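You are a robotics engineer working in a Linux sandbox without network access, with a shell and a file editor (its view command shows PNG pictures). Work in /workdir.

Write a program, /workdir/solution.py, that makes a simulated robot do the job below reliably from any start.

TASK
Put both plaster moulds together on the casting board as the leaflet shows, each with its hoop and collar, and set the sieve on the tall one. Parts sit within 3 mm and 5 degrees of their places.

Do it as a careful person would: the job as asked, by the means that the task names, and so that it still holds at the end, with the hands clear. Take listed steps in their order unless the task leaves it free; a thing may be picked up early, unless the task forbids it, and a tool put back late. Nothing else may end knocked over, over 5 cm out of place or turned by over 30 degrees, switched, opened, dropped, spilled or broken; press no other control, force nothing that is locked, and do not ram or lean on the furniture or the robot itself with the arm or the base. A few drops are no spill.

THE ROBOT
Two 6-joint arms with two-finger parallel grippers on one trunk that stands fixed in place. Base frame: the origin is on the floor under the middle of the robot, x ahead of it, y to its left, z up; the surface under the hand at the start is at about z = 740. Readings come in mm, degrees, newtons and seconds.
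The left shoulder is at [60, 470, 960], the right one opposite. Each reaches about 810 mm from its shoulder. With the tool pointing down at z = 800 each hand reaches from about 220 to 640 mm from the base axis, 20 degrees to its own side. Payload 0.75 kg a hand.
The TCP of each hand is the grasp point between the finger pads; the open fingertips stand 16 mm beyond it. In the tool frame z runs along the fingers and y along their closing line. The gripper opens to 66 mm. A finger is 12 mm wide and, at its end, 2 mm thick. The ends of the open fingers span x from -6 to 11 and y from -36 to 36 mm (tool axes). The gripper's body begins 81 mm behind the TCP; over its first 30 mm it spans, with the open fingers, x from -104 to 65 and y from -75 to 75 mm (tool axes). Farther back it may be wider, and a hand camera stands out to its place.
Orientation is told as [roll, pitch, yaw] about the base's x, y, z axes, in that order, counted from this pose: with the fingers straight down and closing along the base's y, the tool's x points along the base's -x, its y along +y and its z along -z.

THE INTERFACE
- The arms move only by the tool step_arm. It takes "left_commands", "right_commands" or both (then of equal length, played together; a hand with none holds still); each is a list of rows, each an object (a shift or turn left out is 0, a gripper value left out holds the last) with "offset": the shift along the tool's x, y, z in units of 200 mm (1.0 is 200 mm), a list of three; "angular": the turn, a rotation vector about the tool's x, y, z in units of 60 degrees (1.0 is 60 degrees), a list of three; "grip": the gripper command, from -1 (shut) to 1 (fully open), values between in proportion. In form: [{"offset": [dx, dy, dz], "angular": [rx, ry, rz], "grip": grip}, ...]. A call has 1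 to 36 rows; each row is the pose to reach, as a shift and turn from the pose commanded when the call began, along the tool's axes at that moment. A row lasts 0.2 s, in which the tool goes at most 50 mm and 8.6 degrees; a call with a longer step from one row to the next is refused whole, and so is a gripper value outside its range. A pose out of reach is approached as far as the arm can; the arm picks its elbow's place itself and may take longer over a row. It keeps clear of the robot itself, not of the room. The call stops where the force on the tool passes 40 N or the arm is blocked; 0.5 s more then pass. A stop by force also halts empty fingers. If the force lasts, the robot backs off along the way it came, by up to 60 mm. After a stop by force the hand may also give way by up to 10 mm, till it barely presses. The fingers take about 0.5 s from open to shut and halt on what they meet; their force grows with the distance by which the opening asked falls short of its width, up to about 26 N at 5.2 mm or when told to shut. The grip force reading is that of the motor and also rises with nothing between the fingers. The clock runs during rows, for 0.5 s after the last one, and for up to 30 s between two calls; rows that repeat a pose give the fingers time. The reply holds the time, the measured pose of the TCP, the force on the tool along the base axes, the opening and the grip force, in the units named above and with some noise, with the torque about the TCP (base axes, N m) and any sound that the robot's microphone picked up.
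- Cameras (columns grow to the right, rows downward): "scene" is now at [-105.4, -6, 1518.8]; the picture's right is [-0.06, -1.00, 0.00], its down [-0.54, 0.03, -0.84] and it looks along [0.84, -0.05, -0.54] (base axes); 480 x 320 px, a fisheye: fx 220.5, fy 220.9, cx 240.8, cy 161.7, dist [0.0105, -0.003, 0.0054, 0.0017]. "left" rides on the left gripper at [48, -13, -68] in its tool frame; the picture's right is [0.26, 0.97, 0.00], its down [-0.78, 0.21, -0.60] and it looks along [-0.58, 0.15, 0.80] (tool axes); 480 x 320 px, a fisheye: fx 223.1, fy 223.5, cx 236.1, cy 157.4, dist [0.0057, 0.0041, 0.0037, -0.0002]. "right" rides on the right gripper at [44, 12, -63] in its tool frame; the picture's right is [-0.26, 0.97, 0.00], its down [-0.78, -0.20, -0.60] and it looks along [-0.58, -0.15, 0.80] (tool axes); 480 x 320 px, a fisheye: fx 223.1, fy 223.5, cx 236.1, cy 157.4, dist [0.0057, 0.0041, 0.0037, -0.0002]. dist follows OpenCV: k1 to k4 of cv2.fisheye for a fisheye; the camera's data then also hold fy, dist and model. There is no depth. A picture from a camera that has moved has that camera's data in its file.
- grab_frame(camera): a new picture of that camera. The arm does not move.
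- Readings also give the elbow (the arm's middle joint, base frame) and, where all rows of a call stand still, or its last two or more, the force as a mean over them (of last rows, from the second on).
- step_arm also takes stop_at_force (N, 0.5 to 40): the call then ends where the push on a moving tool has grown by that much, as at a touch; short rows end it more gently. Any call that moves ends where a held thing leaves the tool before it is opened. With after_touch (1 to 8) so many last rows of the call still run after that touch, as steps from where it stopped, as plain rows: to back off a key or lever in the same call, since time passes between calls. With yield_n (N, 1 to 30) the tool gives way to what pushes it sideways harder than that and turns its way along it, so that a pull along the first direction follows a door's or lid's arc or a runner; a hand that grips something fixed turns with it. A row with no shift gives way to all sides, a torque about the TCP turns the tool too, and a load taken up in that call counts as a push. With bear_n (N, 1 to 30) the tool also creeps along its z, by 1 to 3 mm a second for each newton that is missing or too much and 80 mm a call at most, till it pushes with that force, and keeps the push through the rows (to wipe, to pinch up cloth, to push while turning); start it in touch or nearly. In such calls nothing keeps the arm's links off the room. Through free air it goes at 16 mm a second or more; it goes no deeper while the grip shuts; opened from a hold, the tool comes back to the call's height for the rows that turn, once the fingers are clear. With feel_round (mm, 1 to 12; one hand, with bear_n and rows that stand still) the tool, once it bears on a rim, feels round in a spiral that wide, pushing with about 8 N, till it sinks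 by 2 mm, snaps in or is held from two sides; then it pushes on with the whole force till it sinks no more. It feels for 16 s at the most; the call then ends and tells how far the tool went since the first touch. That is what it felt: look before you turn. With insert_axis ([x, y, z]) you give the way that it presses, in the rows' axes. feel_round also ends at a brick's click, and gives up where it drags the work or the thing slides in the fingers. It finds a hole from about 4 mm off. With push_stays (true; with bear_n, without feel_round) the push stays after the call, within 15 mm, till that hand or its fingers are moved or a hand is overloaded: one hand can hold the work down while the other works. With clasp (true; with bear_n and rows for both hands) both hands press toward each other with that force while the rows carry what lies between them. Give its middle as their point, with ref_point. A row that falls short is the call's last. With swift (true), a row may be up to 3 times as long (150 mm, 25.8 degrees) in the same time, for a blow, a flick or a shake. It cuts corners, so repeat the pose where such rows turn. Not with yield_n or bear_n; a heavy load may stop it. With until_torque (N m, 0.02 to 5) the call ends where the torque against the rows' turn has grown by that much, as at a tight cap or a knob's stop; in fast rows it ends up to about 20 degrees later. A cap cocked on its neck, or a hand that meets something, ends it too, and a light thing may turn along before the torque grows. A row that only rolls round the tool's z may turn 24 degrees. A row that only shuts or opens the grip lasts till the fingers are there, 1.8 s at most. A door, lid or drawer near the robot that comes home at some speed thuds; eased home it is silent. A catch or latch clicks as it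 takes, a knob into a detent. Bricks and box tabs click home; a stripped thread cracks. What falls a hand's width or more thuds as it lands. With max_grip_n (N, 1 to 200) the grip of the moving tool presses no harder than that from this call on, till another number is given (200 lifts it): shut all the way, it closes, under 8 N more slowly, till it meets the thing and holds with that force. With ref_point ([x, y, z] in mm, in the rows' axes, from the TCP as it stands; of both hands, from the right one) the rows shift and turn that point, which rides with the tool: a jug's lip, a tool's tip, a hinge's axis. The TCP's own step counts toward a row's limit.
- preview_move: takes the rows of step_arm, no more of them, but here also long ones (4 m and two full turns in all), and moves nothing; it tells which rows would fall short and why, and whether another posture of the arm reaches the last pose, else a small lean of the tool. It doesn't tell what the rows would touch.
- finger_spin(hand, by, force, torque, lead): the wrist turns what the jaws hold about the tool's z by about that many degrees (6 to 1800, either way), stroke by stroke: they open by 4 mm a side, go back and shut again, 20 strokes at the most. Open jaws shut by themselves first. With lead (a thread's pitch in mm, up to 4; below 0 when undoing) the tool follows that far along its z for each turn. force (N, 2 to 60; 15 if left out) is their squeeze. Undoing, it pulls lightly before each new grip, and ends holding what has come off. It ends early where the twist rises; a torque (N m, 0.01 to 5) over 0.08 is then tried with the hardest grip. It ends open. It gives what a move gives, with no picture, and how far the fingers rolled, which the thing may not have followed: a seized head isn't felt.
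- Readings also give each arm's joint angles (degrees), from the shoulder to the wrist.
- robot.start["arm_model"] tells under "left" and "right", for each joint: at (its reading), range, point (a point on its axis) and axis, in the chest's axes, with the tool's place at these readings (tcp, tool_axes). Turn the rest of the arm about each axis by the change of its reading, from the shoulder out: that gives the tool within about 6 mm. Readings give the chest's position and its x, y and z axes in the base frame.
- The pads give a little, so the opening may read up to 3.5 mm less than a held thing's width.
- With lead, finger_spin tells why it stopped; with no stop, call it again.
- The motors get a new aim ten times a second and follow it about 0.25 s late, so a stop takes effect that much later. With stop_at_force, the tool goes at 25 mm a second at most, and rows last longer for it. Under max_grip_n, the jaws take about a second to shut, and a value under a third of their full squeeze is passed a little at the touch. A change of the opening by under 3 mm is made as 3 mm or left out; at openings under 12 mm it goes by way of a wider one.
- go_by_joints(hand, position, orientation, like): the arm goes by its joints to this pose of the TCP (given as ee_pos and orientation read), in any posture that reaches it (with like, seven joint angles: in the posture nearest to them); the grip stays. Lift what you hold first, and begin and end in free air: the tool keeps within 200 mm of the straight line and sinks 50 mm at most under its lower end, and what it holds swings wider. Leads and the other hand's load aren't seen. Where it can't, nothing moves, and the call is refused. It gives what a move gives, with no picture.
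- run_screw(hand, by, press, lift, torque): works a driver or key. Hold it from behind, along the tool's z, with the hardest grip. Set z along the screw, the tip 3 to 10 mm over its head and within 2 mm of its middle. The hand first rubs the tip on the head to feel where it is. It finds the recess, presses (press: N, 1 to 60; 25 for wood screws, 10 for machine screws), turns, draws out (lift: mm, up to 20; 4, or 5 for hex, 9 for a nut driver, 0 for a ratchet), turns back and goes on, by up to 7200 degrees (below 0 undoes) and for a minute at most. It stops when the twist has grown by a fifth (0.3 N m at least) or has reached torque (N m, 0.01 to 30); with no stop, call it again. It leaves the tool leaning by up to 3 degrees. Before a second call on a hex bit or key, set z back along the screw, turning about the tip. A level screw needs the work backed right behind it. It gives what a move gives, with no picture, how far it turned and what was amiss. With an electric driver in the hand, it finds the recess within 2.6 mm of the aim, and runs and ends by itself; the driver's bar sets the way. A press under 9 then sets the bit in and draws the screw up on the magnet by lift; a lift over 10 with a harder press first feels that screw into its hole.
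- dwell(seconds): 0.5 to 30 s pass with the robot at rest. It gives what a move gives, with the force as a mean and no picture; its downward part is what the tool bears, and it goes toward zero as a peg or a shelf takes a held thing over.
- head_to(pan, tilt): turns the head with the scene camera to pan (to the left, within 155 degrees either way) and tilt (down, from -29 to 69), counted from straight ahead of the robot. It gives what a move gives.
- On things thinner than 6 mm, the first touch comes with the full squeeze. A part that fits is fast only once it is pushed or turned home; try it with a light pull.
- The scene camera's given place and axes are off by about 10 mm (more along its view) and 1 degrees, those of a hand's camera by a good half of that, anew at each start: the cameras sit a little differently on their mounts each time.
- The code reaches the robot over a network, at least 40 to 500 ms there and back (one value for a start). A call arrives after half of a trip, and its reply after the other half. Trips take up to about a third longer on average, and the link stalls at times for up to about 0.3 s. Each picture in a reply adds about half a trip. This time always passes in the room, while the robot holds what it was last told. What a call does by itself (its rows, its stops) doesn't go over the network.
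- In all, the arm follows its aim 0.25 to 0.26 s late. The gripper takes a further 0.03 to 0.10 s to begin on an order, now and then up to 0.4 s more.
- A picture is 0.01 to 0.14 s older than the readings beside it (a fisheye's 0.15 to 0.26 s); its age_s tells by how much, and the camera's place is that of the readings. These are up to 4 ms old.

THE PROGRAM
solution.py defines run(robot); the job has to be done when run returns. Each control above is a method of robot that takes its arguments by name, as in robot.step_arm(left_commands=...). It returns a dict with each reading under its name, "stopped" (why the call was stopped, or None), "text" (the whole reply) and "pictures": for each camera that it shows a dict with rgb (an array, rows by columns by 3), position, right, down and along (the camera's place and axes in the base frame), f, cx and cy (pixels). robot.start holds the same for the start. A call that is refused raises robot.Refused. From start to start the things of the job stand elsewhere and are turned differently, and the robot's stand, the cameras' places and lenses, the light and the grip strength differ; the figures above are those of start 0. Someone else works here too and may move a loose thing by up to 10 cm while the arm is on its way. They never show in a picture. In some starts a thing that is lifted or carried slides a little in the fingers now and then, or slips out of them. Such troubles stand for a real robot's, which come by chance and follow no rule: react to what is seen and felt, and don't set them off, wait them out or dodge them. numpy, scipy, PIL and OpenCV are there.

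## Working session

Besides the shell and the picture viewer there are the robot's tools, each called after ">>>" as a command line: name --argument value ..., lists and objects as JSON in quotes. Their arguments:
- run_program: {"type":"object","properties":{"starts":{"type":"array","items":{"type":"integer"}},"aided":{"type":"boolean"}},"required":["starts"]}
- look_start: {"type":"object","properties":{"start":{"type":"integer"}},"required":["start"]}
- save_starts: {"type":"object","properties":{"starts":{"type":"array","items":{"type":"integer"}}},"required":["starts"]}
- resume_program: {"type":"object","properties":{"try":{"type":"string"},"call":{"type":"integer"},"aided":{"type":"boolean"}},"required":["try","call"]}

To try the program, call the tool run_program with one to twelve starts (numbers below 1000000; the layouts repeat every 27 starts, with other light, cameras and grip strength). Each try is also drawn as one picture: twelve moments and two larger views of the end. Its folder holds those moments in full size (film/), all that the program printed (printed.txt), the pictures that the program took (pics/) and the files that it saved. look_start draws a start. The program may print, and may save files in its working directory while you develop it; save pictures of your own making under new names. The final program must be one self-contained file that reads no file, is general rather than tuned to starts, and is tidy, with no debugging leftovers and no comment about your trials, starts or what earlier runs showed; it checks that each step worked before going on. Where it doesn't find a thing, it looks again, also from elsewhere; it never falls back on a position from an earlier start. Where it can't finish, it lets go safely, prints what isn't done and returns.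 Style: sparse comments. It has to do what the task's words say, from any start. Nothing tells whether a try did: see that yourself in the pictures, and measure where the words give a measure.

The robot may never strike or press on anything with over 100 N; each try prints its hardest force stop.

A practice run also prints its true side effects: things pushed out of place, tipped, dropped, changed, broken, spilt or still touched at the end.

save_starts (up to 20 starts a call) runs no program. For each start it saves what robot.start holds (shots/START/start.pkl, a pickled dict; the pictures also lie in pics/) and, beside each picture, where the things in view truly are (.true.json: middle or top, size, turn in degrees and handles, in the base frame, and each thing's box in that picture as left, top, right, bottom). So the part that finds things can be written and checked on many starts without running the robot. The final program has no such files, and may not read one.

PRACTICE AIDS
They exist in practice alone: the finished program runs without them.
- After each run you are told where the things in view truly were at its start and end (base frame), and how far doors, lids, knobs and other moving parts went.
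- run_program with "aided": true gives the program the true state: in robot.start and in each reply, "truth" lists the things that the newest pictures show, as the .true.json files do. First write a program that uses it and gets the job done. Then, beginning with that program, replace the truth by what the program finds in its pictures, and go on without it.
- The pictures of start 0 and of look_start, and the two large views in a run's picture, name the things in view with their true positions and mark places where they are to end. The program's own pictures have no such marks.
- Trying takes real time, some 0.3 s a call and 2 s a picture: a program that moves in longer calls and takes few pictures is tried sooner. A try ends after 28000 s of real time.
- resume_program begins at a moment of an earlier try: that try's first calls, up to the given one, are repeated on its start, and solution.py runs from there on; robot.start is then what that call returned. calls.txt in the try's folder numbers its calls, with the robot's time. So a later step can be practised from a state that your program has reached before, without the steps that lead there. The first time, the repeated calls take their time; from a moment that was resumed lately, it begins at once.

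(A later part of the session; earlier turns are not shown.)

View /workdir/tmp/scenes0.png

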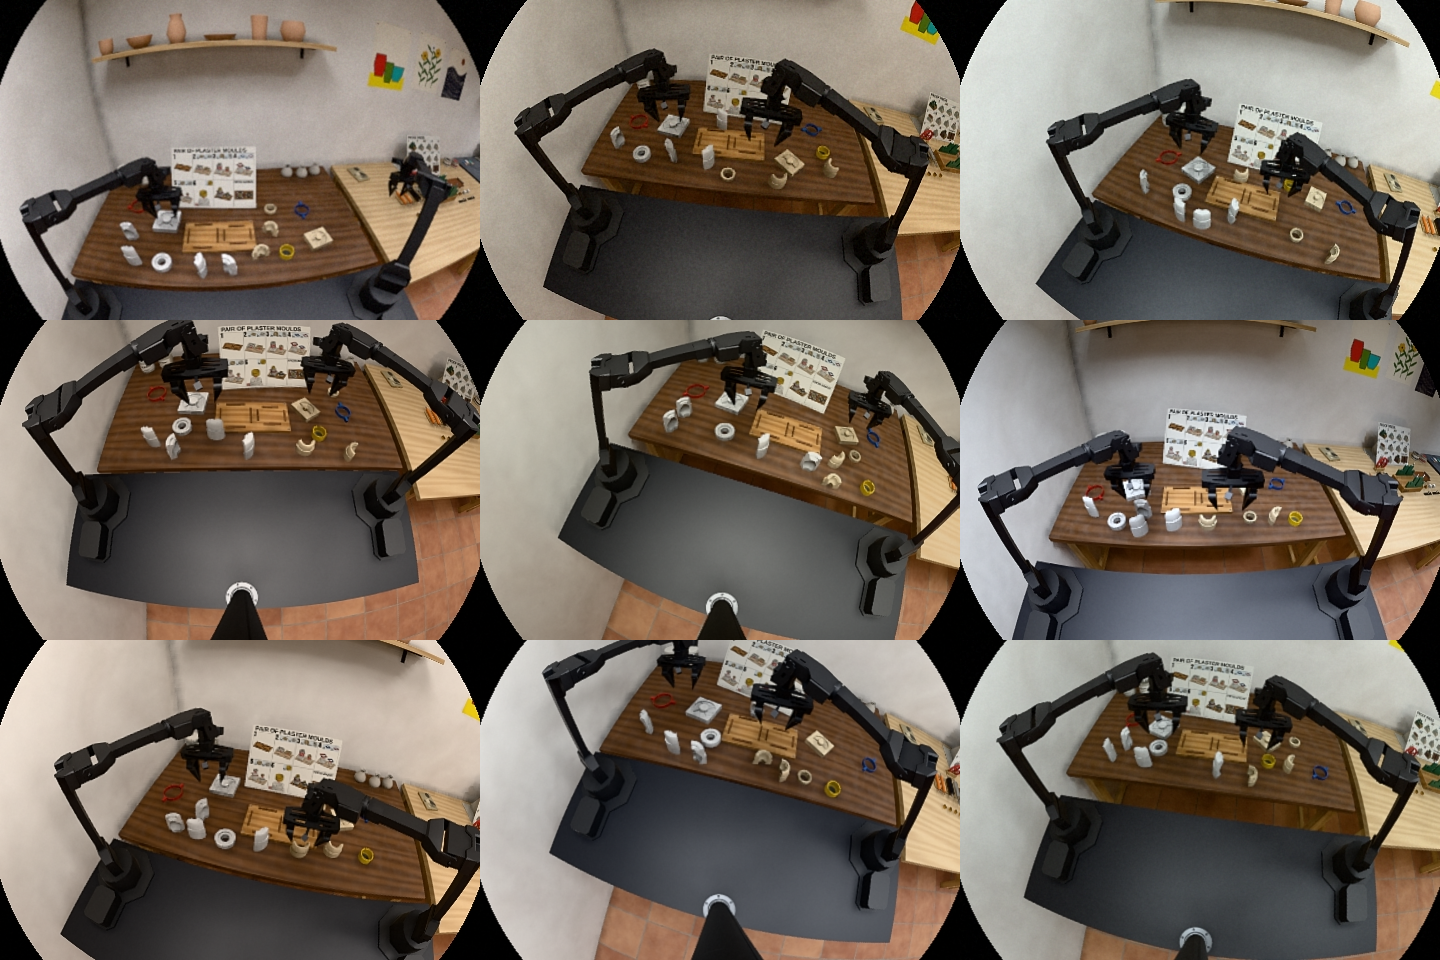

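View /workdir/tmp/scenes1.png

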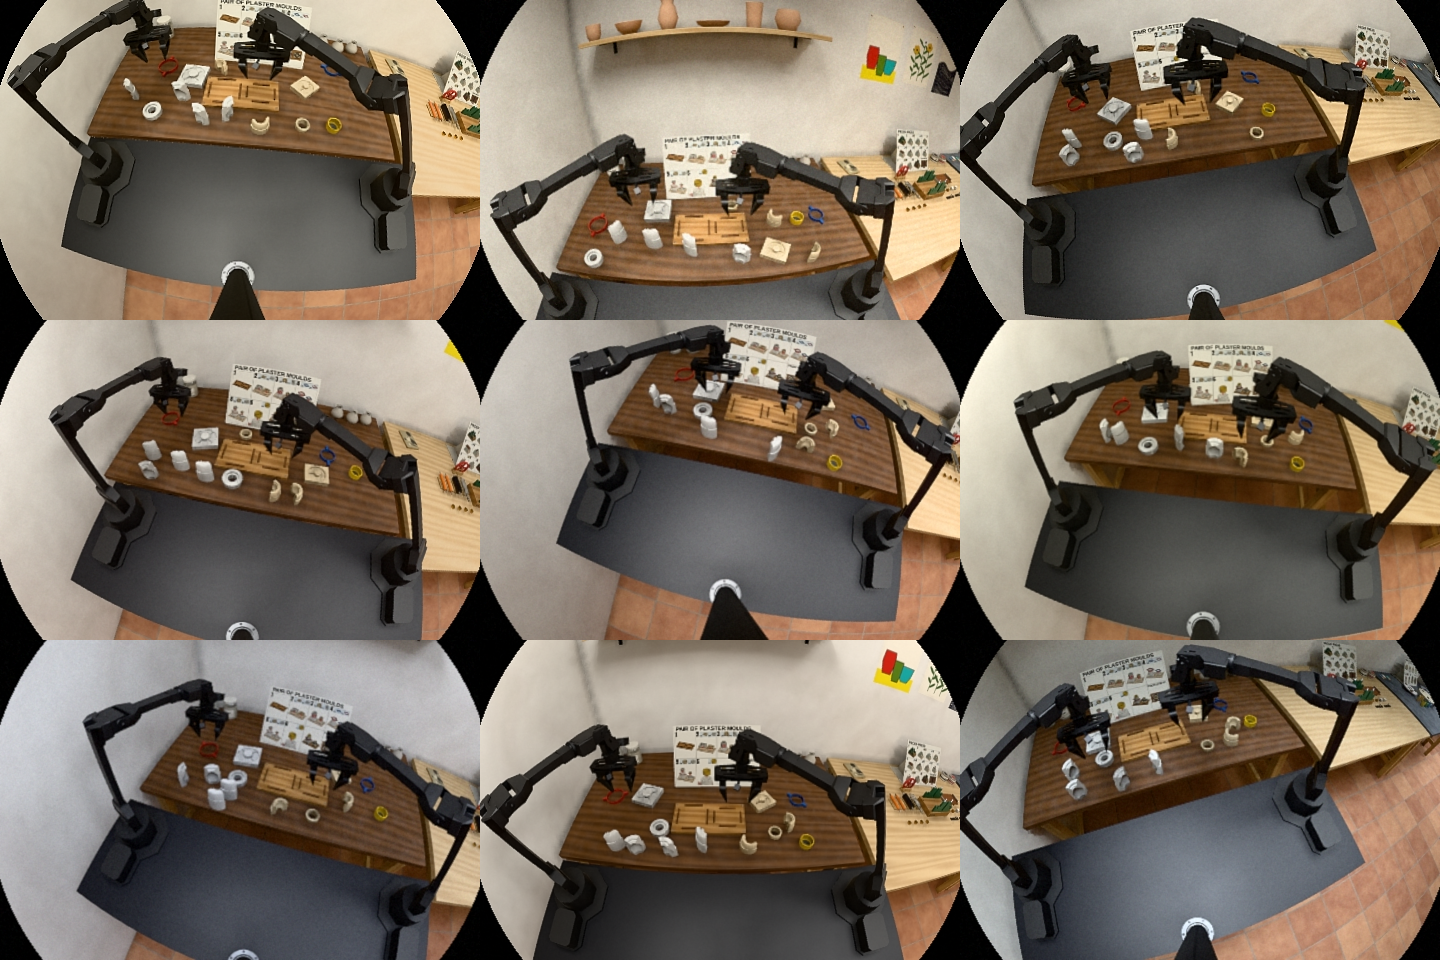

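View /workdir/tmp/scenes2.png

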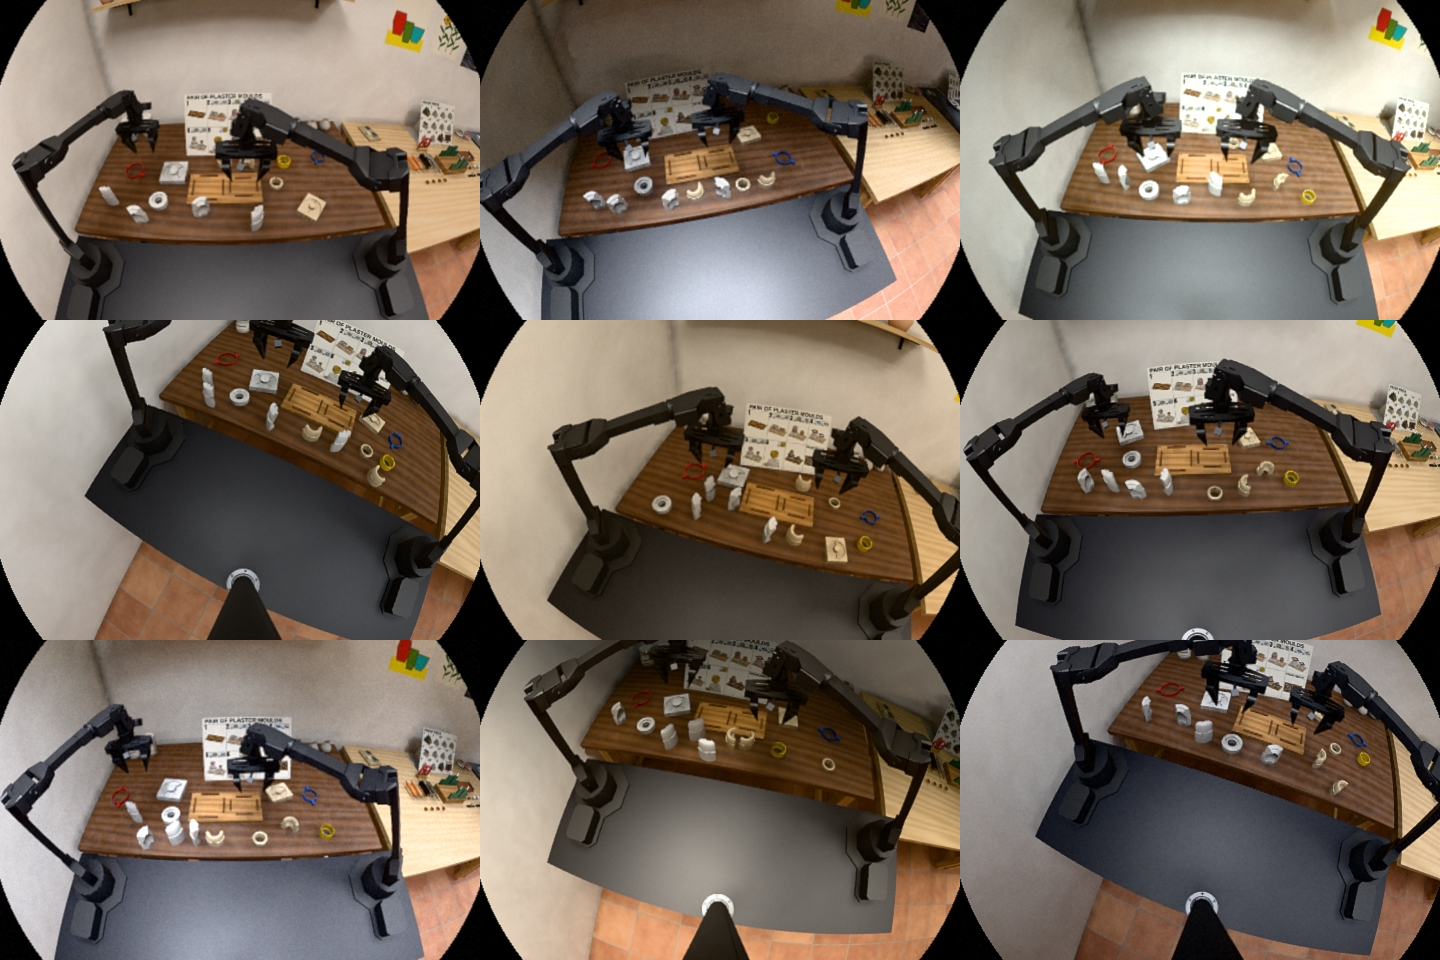

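```bash
mkdir -p /workdir/dev; cd /workdir/dev; cat > base0.py <<'E'
import pickle, time
import numpy as np
from scipy.spatial.transform import Rotation as Rot

R0 = np.diag([-1.0, 1.0, -1.0])
def ori2R(o):
    return Rot.from_euler('xyz', o, degrees=True).as_matrix() @ R0
def R2ori(R):
    return Rot.from_matrix(R @ R0).as_euler('xyz', degrees=True)

class Rig:
    def __init__(s, robot):
        s.r = robot; s.last = robot.start; s.log = []
        s.cmd = {h: (np.array(s.last[h+'_ee_pos'], float), ori2R(s.last[h+'_orientation'])) for h in ('left', 'right')}
    def pose(s, h):
        return np.array(s.last[h+'_ee_pos'], float), ori2R(s.last[h+'_orientation'])
    def move(s, h, p, R, grip=None, step=40, astep=8, hold=0, **kw):
        p = np.array(p, float)
        while True:
            p0, Rc = s.cmd[h]
            d = Rc.T @ (p - p0); w = Rot.from_matrix(Rc.T @ R).as_rotvec(degrees=True)
            n = int(max(1, np.ceil(np.linalg.norm(d)/step), np.ceil(np.linalg.norm(w)/astep)))
            m = min(n, 36 - hold)
            rows = [dict(offset=list(d*(i+1)/n/200), angular=list(w*(i+1)/n/60)) for i in range(m)]
            rows += [dict(rows[-1]) for _ in range(hold)]
            if grip is not None:
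                for r in rows: r['grip'] = grip
            s.last = s.r.step_arm(**{h+'_commands': rows}, **kw)
            s.cmd[h] = (p0 + Rc @ d*m/n, Rc @ Rot.from_rotvec(w*m/n, degrees=True).as_matrix())
            if s.last['stopped']:
                print('STOP', s.last['text'])
                s.cmd[h] = s.pose(h)
                return s.last
            if m == n: break
        return s.last
    def snap(s, cam, tag=''):
        r = s.r.grab_frame(camera=cam)
        s.log.append(dict(tag=tag, cam=cam, reply={k: v for k, v in r.items()}, last={k: v for k, v in s.last.items() if k != 'pictures'}, cmd=dict(s.cmd)))
        return r
    def save(s, name='log.pkl'):
        pickle.dump(dict(start=s.r.start, log=s.log), open(name, 'wb'))
E
cat > ex1.py <<'E'
def run(robot):
    g = Rig(robot)
    print([a for a in dir(robot) if not a.startswith('_')])
    print(robot.start.keys())
    t=time.time()
    r = g.move('left', [480, 120, 960], ori2R([0, -35, -10]), hold=2)
    print(time.time()-t, r['text'], r.keys(), r['pictures'].keys())
    t=time.time()
    r = g.snap('left', 'leaf')
    print(time.time()-t, r['text'], r.keys())
    for p in ([600,160,960],[600,40,960],[600,160,860],[600,40,860]):
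        r = g.move('left', p, ori2R([0, -45, -5]), hold=2)
        print(p, r['left_ee_pos'], r['left_orientation'], r['left_wrist_force'], r['time'])
        g.snap('left', 'leaf')
    g.move('left', [480, 120, 960], ori2R([0, 0, 0]), hold=2)
    g.move('left', [300, 450, 1050], ori2R([0, 0, 0]), hold=2)
    r = robot.head_to(pan=0, tilt=52)
    print(r['text'])
    g.snap('scene')
    g.save()
E
cat base0.py ex1.py > ../solution.py
```

```text
(no output)
```

>>> run_program --starts '[0]' --aided true

```text
start 0: the program ran to its end; ended at 17 s after 14 calls; force stops 0; side effects: none; picture: runs/004_start0/film.png
truly, at the start (base frame, mm): vase mould foot middle [570.0, 298.0, 756.0], turned -4.0 degrees; vase mould quarter middle [343.0, 410.0, 790.0], turned -90.0 degrees; vase mould quarter middle [470.0, 459.0, 790.0], turned 97.0 degrees; vase mould quarter middle [303.0, 12.0, 790.0], turned 49.0 degrees; vase mould quarter middle [305.0, 118.0, 790.0], turned -6.0 degrees; red hoop middle [682.0, 478.0, 748.0], turned 105.0 degrees; vase mould collar middle [336.0, 284.0, 755.0], turned -159.0 degrees; yellow slip sieve middle [360.0, -224.0, 757.0], turned -6.0 degrees; egg cup mould foot middle [413.0, -381.0, 756.0], turned -75.0 degrees; egg cup mould half middle [372.0, -113.0, 770.0], turned 104.0 degrees; egg cup mould half middle [490.0, -181.0, 770.0], turned 59.0 degrees; blue hoop middle [604.0, -359.0, 748.0], turned -6.0 degrees; egg cup mould collar middle [622.0, -201.0, 752.0], turned -51.0 degrees; orange guide roller middle [580.0, -1013.0, 757.0], turned -90.0 degrees; thumb nut middle [435.0, -1050.0, 747.0], turned -90.0 degrees; orange guide roller middle [580.0, -1063.0, 757.0], turned -90.0 degrees
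truly, at the end (base frame, mm): vase mould foot middle [570.0, 298.0, 756.0], turned -4.0 degrees; vase mould quarter middle [343.0, 410.0, 790.0], turned -90.0 degrees; vase mould quarter middle [470.0, 459.0, 790.0], turned 97.0 degrees; vase mould quarter middle [303.0, 12.0, 790.0], turned 49.0 degrees; vase mould quarter middle [305.0, 118.0, 790.0], turned -6.0 degrees; red hoop middle [682.0, 478.0, 748.0], turned 105.0 degrees; vase mould collar middle [336.0, 284.0, 755.0], turned -159.0 degrees; yellow slip sieve middle [360.0, -224.0, 757.0], turned -6.0 degrees; egg cup mould foot middle [413.0, -381.0, 756.0], turned -75.0 degrees; egg cup mould half middle [372.0, -113.0, 770.0], turned 104.0 degrees; egg cup mould half middle [490.0, -181.0, 770.0], turned 59.0 degrees; blue hoop middle [604.0, -359.0, 748.0], turned -6.0 degrees; egg cup mould collar middle [622.0, -201.0, 752.0], turned -51.0 degrees; orange guide roller middle [580.0, -1013.0, 757.0], turned -90.0 degrees; thumb nut middle [435.0, -1050.0, 747.0], turned -90.0 degrees; orange guide roller middle [580.0, -1063.0, 757.0], turned -90.0 degrees
el'])
0.895796537399292 time: 2.0
left_ee_pos: [478.0, 123.8, 961.8]
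left_orientation: [0.1, -34.9, -9.8]
left_wrist_force: [-5.9, 7.5, -0.7]
left_mean force: [-6.59, 7.29, -0.55]
left_moment: [0.15, 0.13, 0.11]
left_grip_width: 65.9
left_finger_force: 0.0
left_joint angles: [46.9, 20.9, 0.0, 87.3, -28.4, 46.6, 52.2]
left_elbow: [170.9, 351.1, 1219.2]
right_ee_pos: [435.8, -742.1, 955.3]
right_orientation: [0.4, 0.7, 0.0]
right_wrist_force: [-4.1, 2.3, -2.5]
right_mean force: [-4.07, 2.89, -2.0]
right_moment: [-0.15, -0.19, -0.03]
right_grip_width: 65.9
right_finger_force: 0.1
right_joint angles: [-35.9, 23.1, 0.0, 78.0, -0.1, 79.8, -35.9]
right_elbow: [200.0, -570.7, 1213.1]
left joints allow a turn about the tool's z of: [220.0, -120.0]
chest position: [0.1, 0.2, 960.1]
chest axes: [[1.0, 0.0, 0.0], [0.0, 1.0, 0.0], [0.0, 0.0, 1.0]]
head pan, tilt: [-3.4, 33.0] dict_keys(['stopped', 'text', 'time', 'left_ee_pos', 'left_orientation', 'left_wrist_force', 'left_mean force', 'left_moment', 'left_grip_width', 'left_finger_force', 'left_joint angles', 'left_elbow', 'right_ee_pos', 'right_orientation', 'right_wrist_force', 'right_mean force', 'right_moment', 'right_grip_width', 'right_finger_force', 'right_joint angles', 'right_elbow', "left joints allow a turn about the tool's z of", 'chest position', 'chest axes', 'head pan, tilt', 'truth', 'pictures']) dict_keys([])
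0.6435120105743408 taken dict_keys(['stopped', 'text', 'taken', 'truth', 'pictures'])
[600, 160, 960] [596.8, 160.2, 962.5] [-0.5, -44.5, -4.4] [-10.2, 6.6, -0.1] 4.0
[600, 40, 960] [600.6, 40.3, 962.9] [-0.2, -45.1, -4.5] [-11.7, 11.5, -1.6] 6.1
[600, 160, 860] [597.0, 160.6, 841.6] [1.3, -43.4, -5.7] [10.3, -8.1, -3.6] 8.1
[600, 40, 860] [601.1, 41.0, 863.2] [-0.1, -45.0, -4.6] [-12.0, 13.9, 0.9] 10.1
time: 16.9
left_ee_pos: [302.5, 449.8, 1049.1]
left_orientation: [-0.7, 0.3, 0.1]
left_wrist_force: [7.1, -1.7, 2.6]
left_moment: [0.08, -0.22, 0.05]
left_grip_width: 65.9
left_finger_force: 0.1
left_joint angles: [4.3, -21.7, 0.0, 113.9, 0.7, 88.0, 4.3]
left_elbow: [4.8, 473.9, 1260.9]
right_ee_pos: [436.2, -742.4, 956.2]
right_orientation: [0.4, 0.7, 0.0]
right_wrist_force: [-1.1, 0.3, -1.3]
right_moment: [-0.07, -0.05, 0.01]
right_grip_width: 65.9
right_finger_force: 0.0
right_joint angles: [-35.9, 23.1, 0.0, 77.7, -0.1, 79.9, -35.9]
right_elbow: [200.0, -571.1, 1211.9]
chest position: [0.1, 0.2, 960.1]
chest axes: [[1.0, 0.0, 0.0], [0.0, 1.0, 0.0], [0.0, 0.0, 1.0]]
head pan, tilt: [0.0, 52.0]
```

```bash
cd /workdir/runs/004_start0; ls -R . | head -60; cat calls.txt | cut -c1-200; head -c 900 printed.txt; python3 -c "
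from PIL import Image
import glob
fs=sorted(glob.glob('pics/*left.png'))
print(fs)
W=Image.new('RGB',(1920,1280))
for i,f in enumerate(fs[-4:]):
    W.paste(Image.open(f).rotate(180).resize((960,640),Image.LANCZOS),(960*(i%2),640*(i//2)))
W.save('/workdir/tmp/a.png')
"
```

```text
.:
calls.txt
film
film.png
log.pkl
pics
printed.txt
solution.py

./film:
00_0s.png
01_0s.png
02_6s.png
03_6s.png
04_6s.png
05_13s.png
06_13s.png
07_17s.png
08_17s.png
09_17s.png
10_17s.png
11_17s.png

./pics:
000_left.json
000_left.png
000_right.json
000_right.png
000_scene.json
000_scene.png
002_left.json
002_left.png
004_left.json
004_left.png
007_left.json
007_left.png
009_left.json
009_left.png
011_left.json
011_left.png
016_scene.json
016_scene.png
1 2.0 s step_arm
2 2.1 s grab_frame
3 4.0 s step_arm
4 4.2 s grab_frame
5 6.1 s step_arm
6 6.2 s grab_frame
7 8.1 s step_arm
8 8.2 s grab_frame
9 10.1 s step_arm
10 10.3 s grab_frame
11 12.5 s step_arm
12 15.6 s step_arm
13 16.9 s head_to
14 17.1 s grab_frame
['Refused', 'start']
dict_keys(['stopped', 'text', 'time', 'left_ee_pos', 'left_orientation', 'left_wrist_force', 'left_moment', 'left_grip_width', 'left_finger_force', 'left_joint angles', 'left_elbow', 'right_ee_pos', 'right_orientation', 'right_wrist_force', 'right_moment', 'right_grip_width', 'right_finger_force', 'right_joint angles', 'right_elbow', 'chest position', 'chest axes', 'head pan, tilt', 'truth', 'pictures', 'arm_model'])
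0.895796537399292 time: 2.0
left_ee_pos: [478.0, 123.8, 961.8]
left_orientation: [0.1, -34.9, -9.8]
left_wrist_force: [-5.9, 7.5, -0.7]
left_mean force: [-6.59, 7.29, -0.55]
left_moment: [0.15, 0.13, 0.11]
left_grip_width: 65.9
left_finger_force: 0.0
left_joint angles: [46.9, 20.9, 0.0, 87.3, -28.4, 46.6, 52.2]
left_elbow: [170.9, 351.1, 1219.2]
right_ee_pos: [435.8, -742.1, 955.3]
right_orientation: [0.4, 0.7, 0.0]
right_wrist_force: [-4.1, 2.3, -2.5]
r['pics/000_left.png', 'pics/002_left.png', 'pics/004_left.png', 'pics/007_left.png', 'pics/009_left.png', 'pics/011_left.png']
```

View /workdir/tmp/a.png

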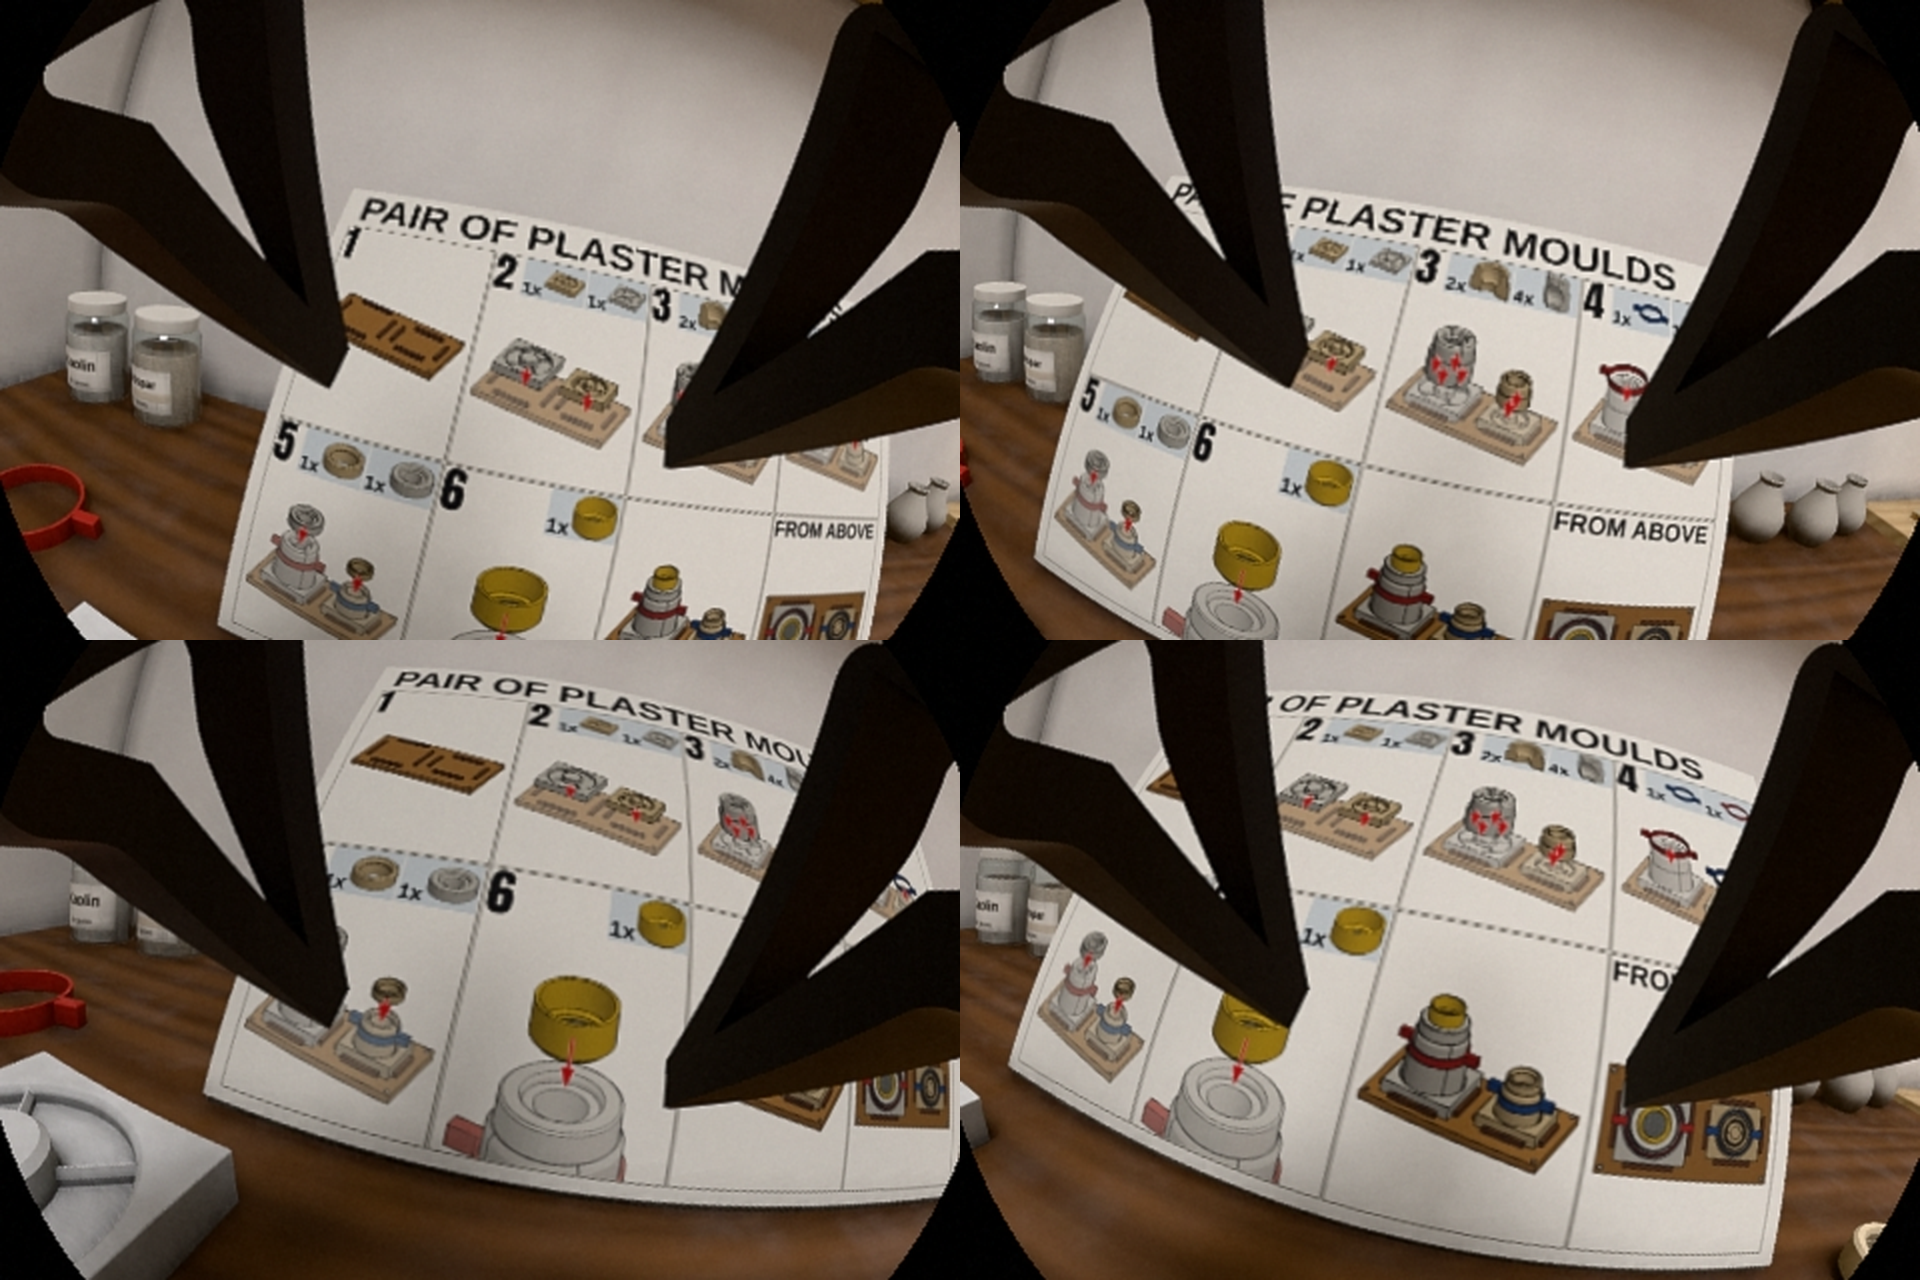

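View /workdir/runs/004_start0/film.png

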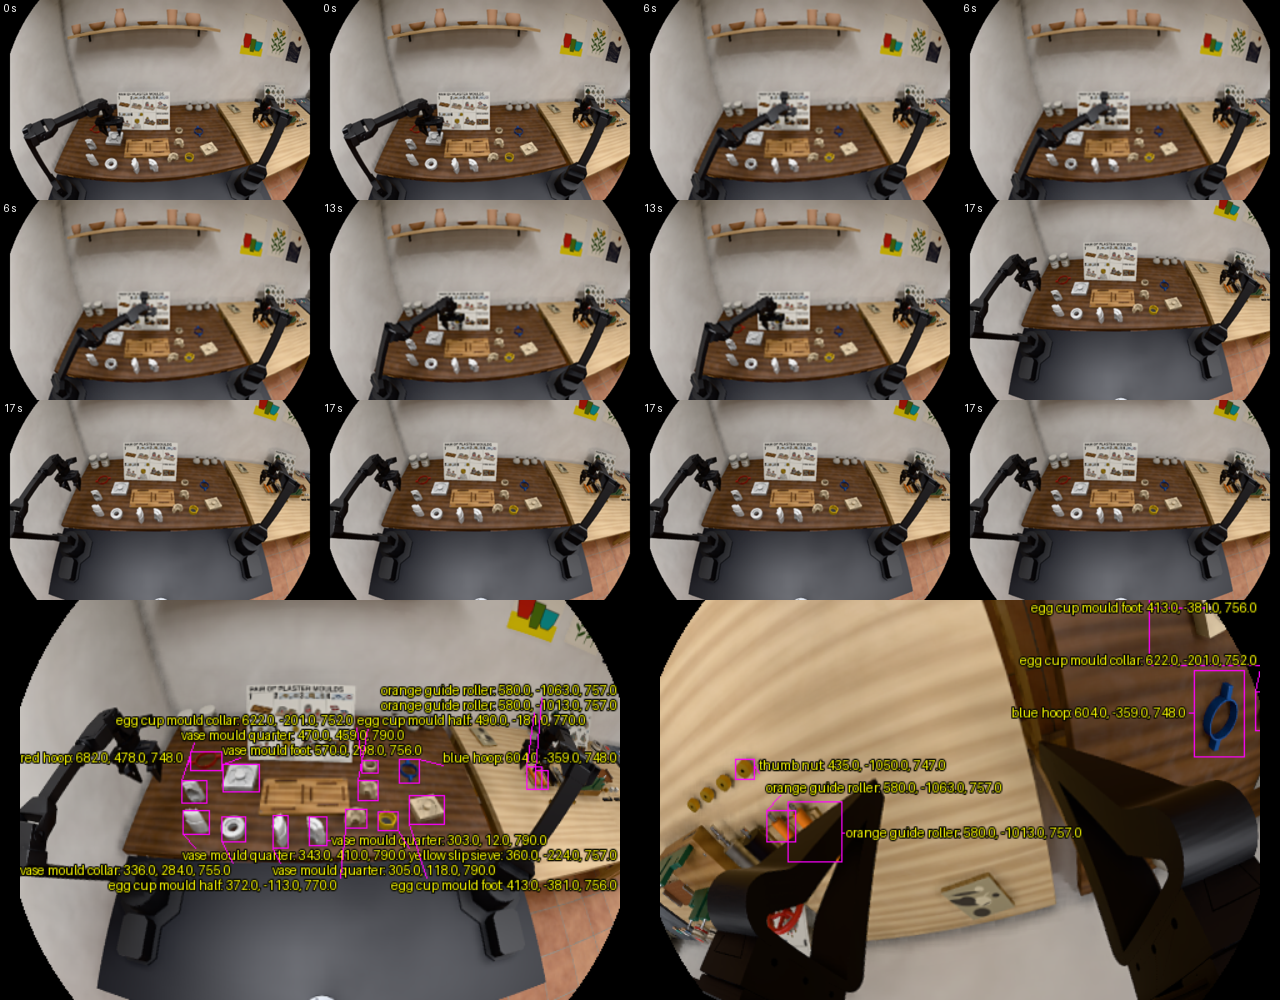

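```bash
cd /workdir/dev; python3 - <<'E'
import pickle,numpy as np
for s in range(0,30,3):
    d=pickle.load(open(f'../shots/{s}/start.pkl','rb'))
    out=[]
    for h in('left','right'):
        m=d['arm_model'][h];P=np.array(m['point'])
        out.append((np.linalg.norm(P[3]-P[1]).round(1),np.linalg.norm(P[5]-P[3]).round(1),np.linalg.norm(np.array(m['tcp'])-P[5]).round(1),P[1].tolist()))
        p=d['pictures'][h]
        from base0 import *
        R=ori2R(d[h+'_orientation']);t=np.array(d[h+'_ee_pos'])
        print('  ',h,(R.T@(p['position']-t)).round(1),(R.T@p['along']).round(3),(R.T@p['right']).round(3),p['f'],p['cx'],p['cy'],p['dist'])
    print(s,out,d['chest position'],d['pictures']['scene']['position'],d['head pan, tilt'])
E
cat >> base0.py <<'E'

def Rz(a): return Rot.from_euler('z', a, degrees=True).as_matrix()
def Ry(a): return Rot.from_euler('y', a, degrees=True).as_matrix()
def Rx(a): return Rot.from_euler('x', a, degrees=True).as_matrix()
SH = {'left': np.array([60., 470, 960]), 'right': np.array([60., -470, 960])}
def ik(h, p, R):
    w = p - R[:, 2]*199.7 - SH[h]
    d = np.linalg.norm(w); L1, L2 = 305.8, 300.
    if d > L1+L2-4: return None
    az = np.degrees(np.arctan2(w[1], w[0]))
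    el = np.degrees(np.arctan2(w[2], np.hypot(w[0], w[1])))
    q2 = 90 - el - np.degrees(np.arccos((L1*L1+d*d-L2*L2)/(2*L1*d)))
    q3 = 180 - np.degrees(np.arccos((L1*L1+L2*L2-d*d)/(2*L1*L2)))
    M = (Rz(az) @ Ry(q2+q3)).T @ R
    a, b, c = Rot.from_matrix(M).as_euler('ZYZ', degrees=True)
    return np.array([az, q2, q3, a, b, c])
def ok(h, p, R):
    q = ik(h, p, R)
    return q is not None and -104 < q[1] < 68 and q[4] < 122 and q[4] > 12 and abs(q[3]) < 150 and abs(q[5]) < 165
E
python3 -c "
from base0 import *
d=pickle.load(open('../shots/0/start.pkl','rb'))
for h in ('left','right'): print(ik(h,np.array(d[h+'_ee_pos']),ori2R(d[h+'_orientation'])),d[h+'_joint angles'])
print(ik('left',np.array([478.0, 123.8, 961.8]),ori2R([0.1, -34.9, -9.8])),[46.9, 20.9, 0.0, 87.3, -28.4, 46.6, 52.2])
"
```

```text
   left [ 47.1 -12.2 -68.3] [-0.577  0.154  0.802] [ 0.257  0.966 -0.001] 223.1 236.1 157.4 [ 0.0057  0.0041  0.0037 -0.0002]
   right [ 43.   11.5 -62.3] [-0.577 -0.153  0.803] [-0.255  0.967  0.   ] 223.1 236.1 157.4 [ 0.0057  0.0041  0.0037 -0.0002]
0 [(np.float64(305.8), np.float64(300.0), np.float64(199.7), [60.0, 470.0, 0.0]), (np.float64(305.8), np.float64(300.0), np.float64(199.8), [60.0, -470.0, 0.0])] [0.1, 0.2, 960.1] [-105.4   -6.  1518.8] [-3.4, 33.0]
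   left [ 47.7 -13.5 -68.3] [-0.578  0.152  0.802] [0.256 0.967 0.002] 223.1 236.1 157.4 [ 0.0057  0.0041  0.0037 -0.0002]
   right [ 47.8  11.9 -67.2] [-0.577 -0.155  0.802] [-0.257  0.966  0.002] 223.1 236.1 157.4 [ 0.0057  0.0041  0.0037 -0.0002]
3 [(np.float64(305.8), np.float64(300.0), np.float64(199.7), [60.0, 470.0, 0.0]), (np.float64(305.9), np.float64(300.0), np.float64(199.7), [60.0, -470.0, 0.0])] [0.2, 0.1, 959.9] [-141.8   -0.  1468.8] [0.0, 66.3]
   left [ 47.3 -13.2 -68. ] [-0.576  0.152  0.803] [ 0.254  0.967 -0.   ] 223.1 236.1 157.4 [ 0.0057  0.0041  0.0037 -0.0002]
   right [ 47.7  11.9 -67.7] [-0.575 -0.153  0.804] [-0.257  0.966  0.   ] 223.1 236.1 157.4 [ 0.0057  0.0041  0.0037 -0.0002]
6 [(np.float64(305.9), np.float64(300.1), np.float64(199.8), [60.0, 470.0, 0.0]), (np.float64(305.8), np.float64(299.9), np.float64(199.7), [60.0, -470.0, 0.0])] [-0.0, 0.1, 960.2] [-119.6   21.4 1495.3] [13.8, 46.9]
   left [ 48.1 -12.3 -68. ] [-0.577  0.153  0.802] [ 0.255  0.967 -0.001] 223.1 236.1 157.4 [ 0.0057  0.0041  0.0037 -0.0002]
   right [ 48.2  13.  -67.2] [-0.577 -0.152  0.803] [-0.258  0.966 -0.002] 223.1 236.1 157.4 [ 0.0057  0.0041  0.0037 -0.0002]
9 [(np.float64(305.8), np.float64(300.0), np.float64(199.7), [60.0, 470.0, 0.0]), (np.float64(305.9), np.float64(300.0), np.float64(199.8), [60.0, -470.0, 0.0])] [0.1, 0.2, 960.0] [-141.4    6.7 1469.4] [5.8, 65.7]
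   left [ 47.7 -13.1 -68.4] [-0.578  0.153  0.802] [0.257 0.967 0.001] 223.1 236.1 157.4 [ 0.0057  0.0041  0.0037 -0.0002]
   right [ 48.1  11.8 -67.5] [-0.578 -0.152  0.802] [-0.255  0.967 -0.001] 223.1 236.1 157.4 [ 0.0057  0.0041  0.0037 -0.0002]
12 [(np.float64(305.9), np.float64(300.1), np.float64(199.8), [60.0, 470.0, 0.0]), (np.float64(305.8), np.float64(300.0), np.float64(199.7), [60.0, -470.0, 0.0])] [-0.0, 0.2, 960.0] [-130.4   19.2 1481.2] [14.1, 56.4]
   left [ 47.5 -13.3 -68.1] [-0.576  0.153  0.803] [ 0.256  0.967 -0.   ] 223.1 236.1 157.4 [ 0.0057  0.0041  0.0037 -0.0002]
   right [ 48.   12.3 -67.5] [-0.576 -0.153  0.803] [-0.255  0.967  0.001] 223.1 236.1 157.4 [ 0.0057  0.0041  0.0037 -0.0002]
15 [(np.float64(305.9), np.float64(300.0), np.float64(199.7), [60.0, 470.0, 0.0]), (np.float64(305.8), np.float64(300.0), np.float64(199.7), [60.0, -470.0, 0.0])] [0.1, -0.1, 960.0] [-130.2   26.4 1483.8] [19.0, 54.6]
   left [ 47.9 -12.7 -68. ] [-0.576  0.153  0.803] [ 0.256  0.967 -0.001] 223.1 236.1 157.4 [ 0.0057  0.0041  0.0037 -0.0002]
   right [ 48.   13.2 -67.6] [-0.576 -0.154  0.803] [-0.257  0.966  0.001] 223.1 236.1 157.4 [ 0.0057  0.0041  0.0037 -0.0002]
18 [(np.float64(305.8), np.float64(300.1), np.float64(199.8), [60.0, 470.0, 0.0]), (np.float64(305.9), np.float64(300.0), np.float64(199.7), [60.0, -470.0, 0.0])] [0.0, -0.0, 960.2] [-115.    -3.6 1498.5] [-2.2, 44.9]
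   left [ 47.1 -12.1 -68.2] [-0.577  0.154  0.802] [ 0.256  0.967 -0.001] 223.1 236.1 157.4 [ 0.0057  0.0041  0.0037 -0.0002]
   right [ 46.6  13.  -67.6] [-0.577 -0.151  0.803] [-0.255  0.967 -0.002] 223.1 236.1 157.4 [ 0.0057  0.0041  0.0037 -0.0002]
21 [(np.float64(305.8), np.float64(300.1), np.float64(199.7), [60.0, 470.0, 0.0]), (np.float64(305.9), np.float64(300.0), np.float64(199.7), [60.0, -470.0, 0.0])] [-0.0, 0.0, 960.0] [-152.4   28.2 1466.1] [27.3, 68.8]
   left [ 48.  -12.7 -68.3] [-0.576  0.153  0.803] [0.257 0.967 0.   ] 223.1 236.1 157.4 [ 0.0057  0.0041  0.0037 -0.0002]
   right [ 47.9  12.4 -67.4] [-0.576 -0.153  0.803] [-0.256  0.967  0.   ] 223.1 236.1 157.4 [ 0.0057  0.0041  0.0037 -0.0002]
24 [(np.float64(305.8), np.float64(300.0), np.float64(199.8), [60.0, 470.0, 0.0]), (np.float64(305.9), np.float64(300.0), np.float64(199.7), [60.0, -470.0, 0.0])] [0.0, -0.0, 960.1] [-1.1880e+02 -3.0000e-01  1.4925e+03] [-0.2, 48.7]
   left [ 47.2 -12.  -68. ] [-0.575  0.153  0.803] [ 0.256  0.967 -0.001] 223.1 236.1 157.4 [ 0.0057  0.0041  0.0037 -0.0002]
   right [ 46.9  13.2 -67.4] [-0.576 -0.153  0.803] [-0.257  0.966 -0.   ] 223.1 236.1 157.4 [ 0.0057  0.0041  0.0037 -0.0002]
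27 [(np.float64(305.8), np.float64(300.0), np.float64(199.7), [60.0, 470.0, 0.0]), (np.float64(305.8), np.float64(300.0), np.float64(199.7), [60.0, -470.0, 0.0])] [-0.1, 0.1, 960.1] [-142.9   25.8 1471.9] [22.0, 63.7]
[-3.73503017e+01  2.22228967e+01  7.68481066e+01  1.59312287e-02
  8.15691123e+01 -3.72509801e+01] [37.4, 11.0, 0.0, 88.1, 0.0, 81.6, 37.2]
[-3.58902342e+01  3.43037929e+01  6.68290378e+01 -2.81348732e-02
  7.95877456e+01 -3.58828809e+01] [-35.9, 23.1, 0.0, 78.0, -0.1, 79.6, -35.9]
[-46.96920632  32.08184144  76.08133444  28.56476697  46.53918906
 -52.42440443] [46.9, 20.9, 0.0, 87.3, -28.4, 46.6, 52.2]
```

```bash
cd /workdir/dev; sed -i 's/-104 < q\[1\] < 68/-90 < q[1] < 79/' base0.py; cat >> base0.py <<'E'

def toolR(az, tilt, spin=0):
    # tool leaning outward along azimuth az by tilt, turned about its own axis
    return Rz(az) @ Ry(-tilt) @ Rz(spin) @ R0
E
cat > ex2.py <<'E'
def goto(g, h, p, R, zsafe=930):
    p0, Rc = g.cmd[h]
    if np.linalg.norm((p0-p)[:2]) > 30 or np.linalg.norm(Rot.from_matrix(Rc.T@R).as_rotvec(degrees=True)) > 10:
        g.move(h, [p0[0], p0[1], max(p0[2], zsafe)], Rc)
        g.move(h, [p[0], p[1], max(p[2], zsafe)], R)
    return g.move(h, p, R, step=25, hold=2)

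def run(robot):
    g = Rig(robot)
    T = {}
    for t in robot.start['truth']:
        if 'mould' in t['name'] or 'hoop' in t['name'] or 'sieve' in t['name']:
            T.setdefault(tuple(t['centre']), t)
    T = list(T.values())
    T.append(dict(name='board', centre=[470, 130, 750], size=[1,1,10]))
    T.append(dict(name='board', centre=[470, 0, 750], size=[1,1,10]))
    print(len(T))
    g.move('right', [300, -450, 1000], toolR(0, 0))
    for h in ('left', 'right'):
        for t in T:
            c = np.array(t['centre'], float)
            if (c[1] > -5) != (h == 'left'): continue
            az0 = np.degrees(np.arctan2(*(c - SH[h])[[1, 0]]))
            top = c[2] + t['size'][2]/2
            big = max(t['size']) > 99
            for daz, tilt, spin in ((0, -15, 0), (0, 0, 0), (0, 10, 90), (0, 10, -90), (0, 35, 0), (60, 35, 0), (-60, 35, 0)):
                R = toolR(az0+daz, tilt, spin)
                for D in ((55 if big else 35), 70, 85, 100):
                    tgt = np.array([c[0], c[1], top-10 if tilt < 20 else c[2]])
                    p = tgt - R @ np.array([8 if tilt<20 else 0, 0, D + (25 if tilt > 20 else 0)])
                    near = max([u['centre'][2]+u['size'][2]/2 for u in T if np.linalg.norm(np.array(u['centre'][:2])-p[:2]) < 110]+[745])
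                    if p[2] > near + 32 and ok(h, p, R) and ok(h, np.array([p[0], p[1], max(p[2], 930)]), R): break
                else:
                    continue
                r = goto(g, h, p, R)
                g.snap(h, t['name']+' %d' % T.index(t))
                print(t['name'], daz, tilt, spin, (np.array(r[h+'_ee_pos'])-p).round(1), Rot.from_matrix(ori2R(r[h+'_orientation'])@R.T).as_rotvec(degrees=True).round(1))
        goto(g, h, SH[h]+[240, 0, 40], toolR(0, 0))
    g.save()
E
cat base0.py ex2.py > ../solution.py
```

```text
(no output)
```

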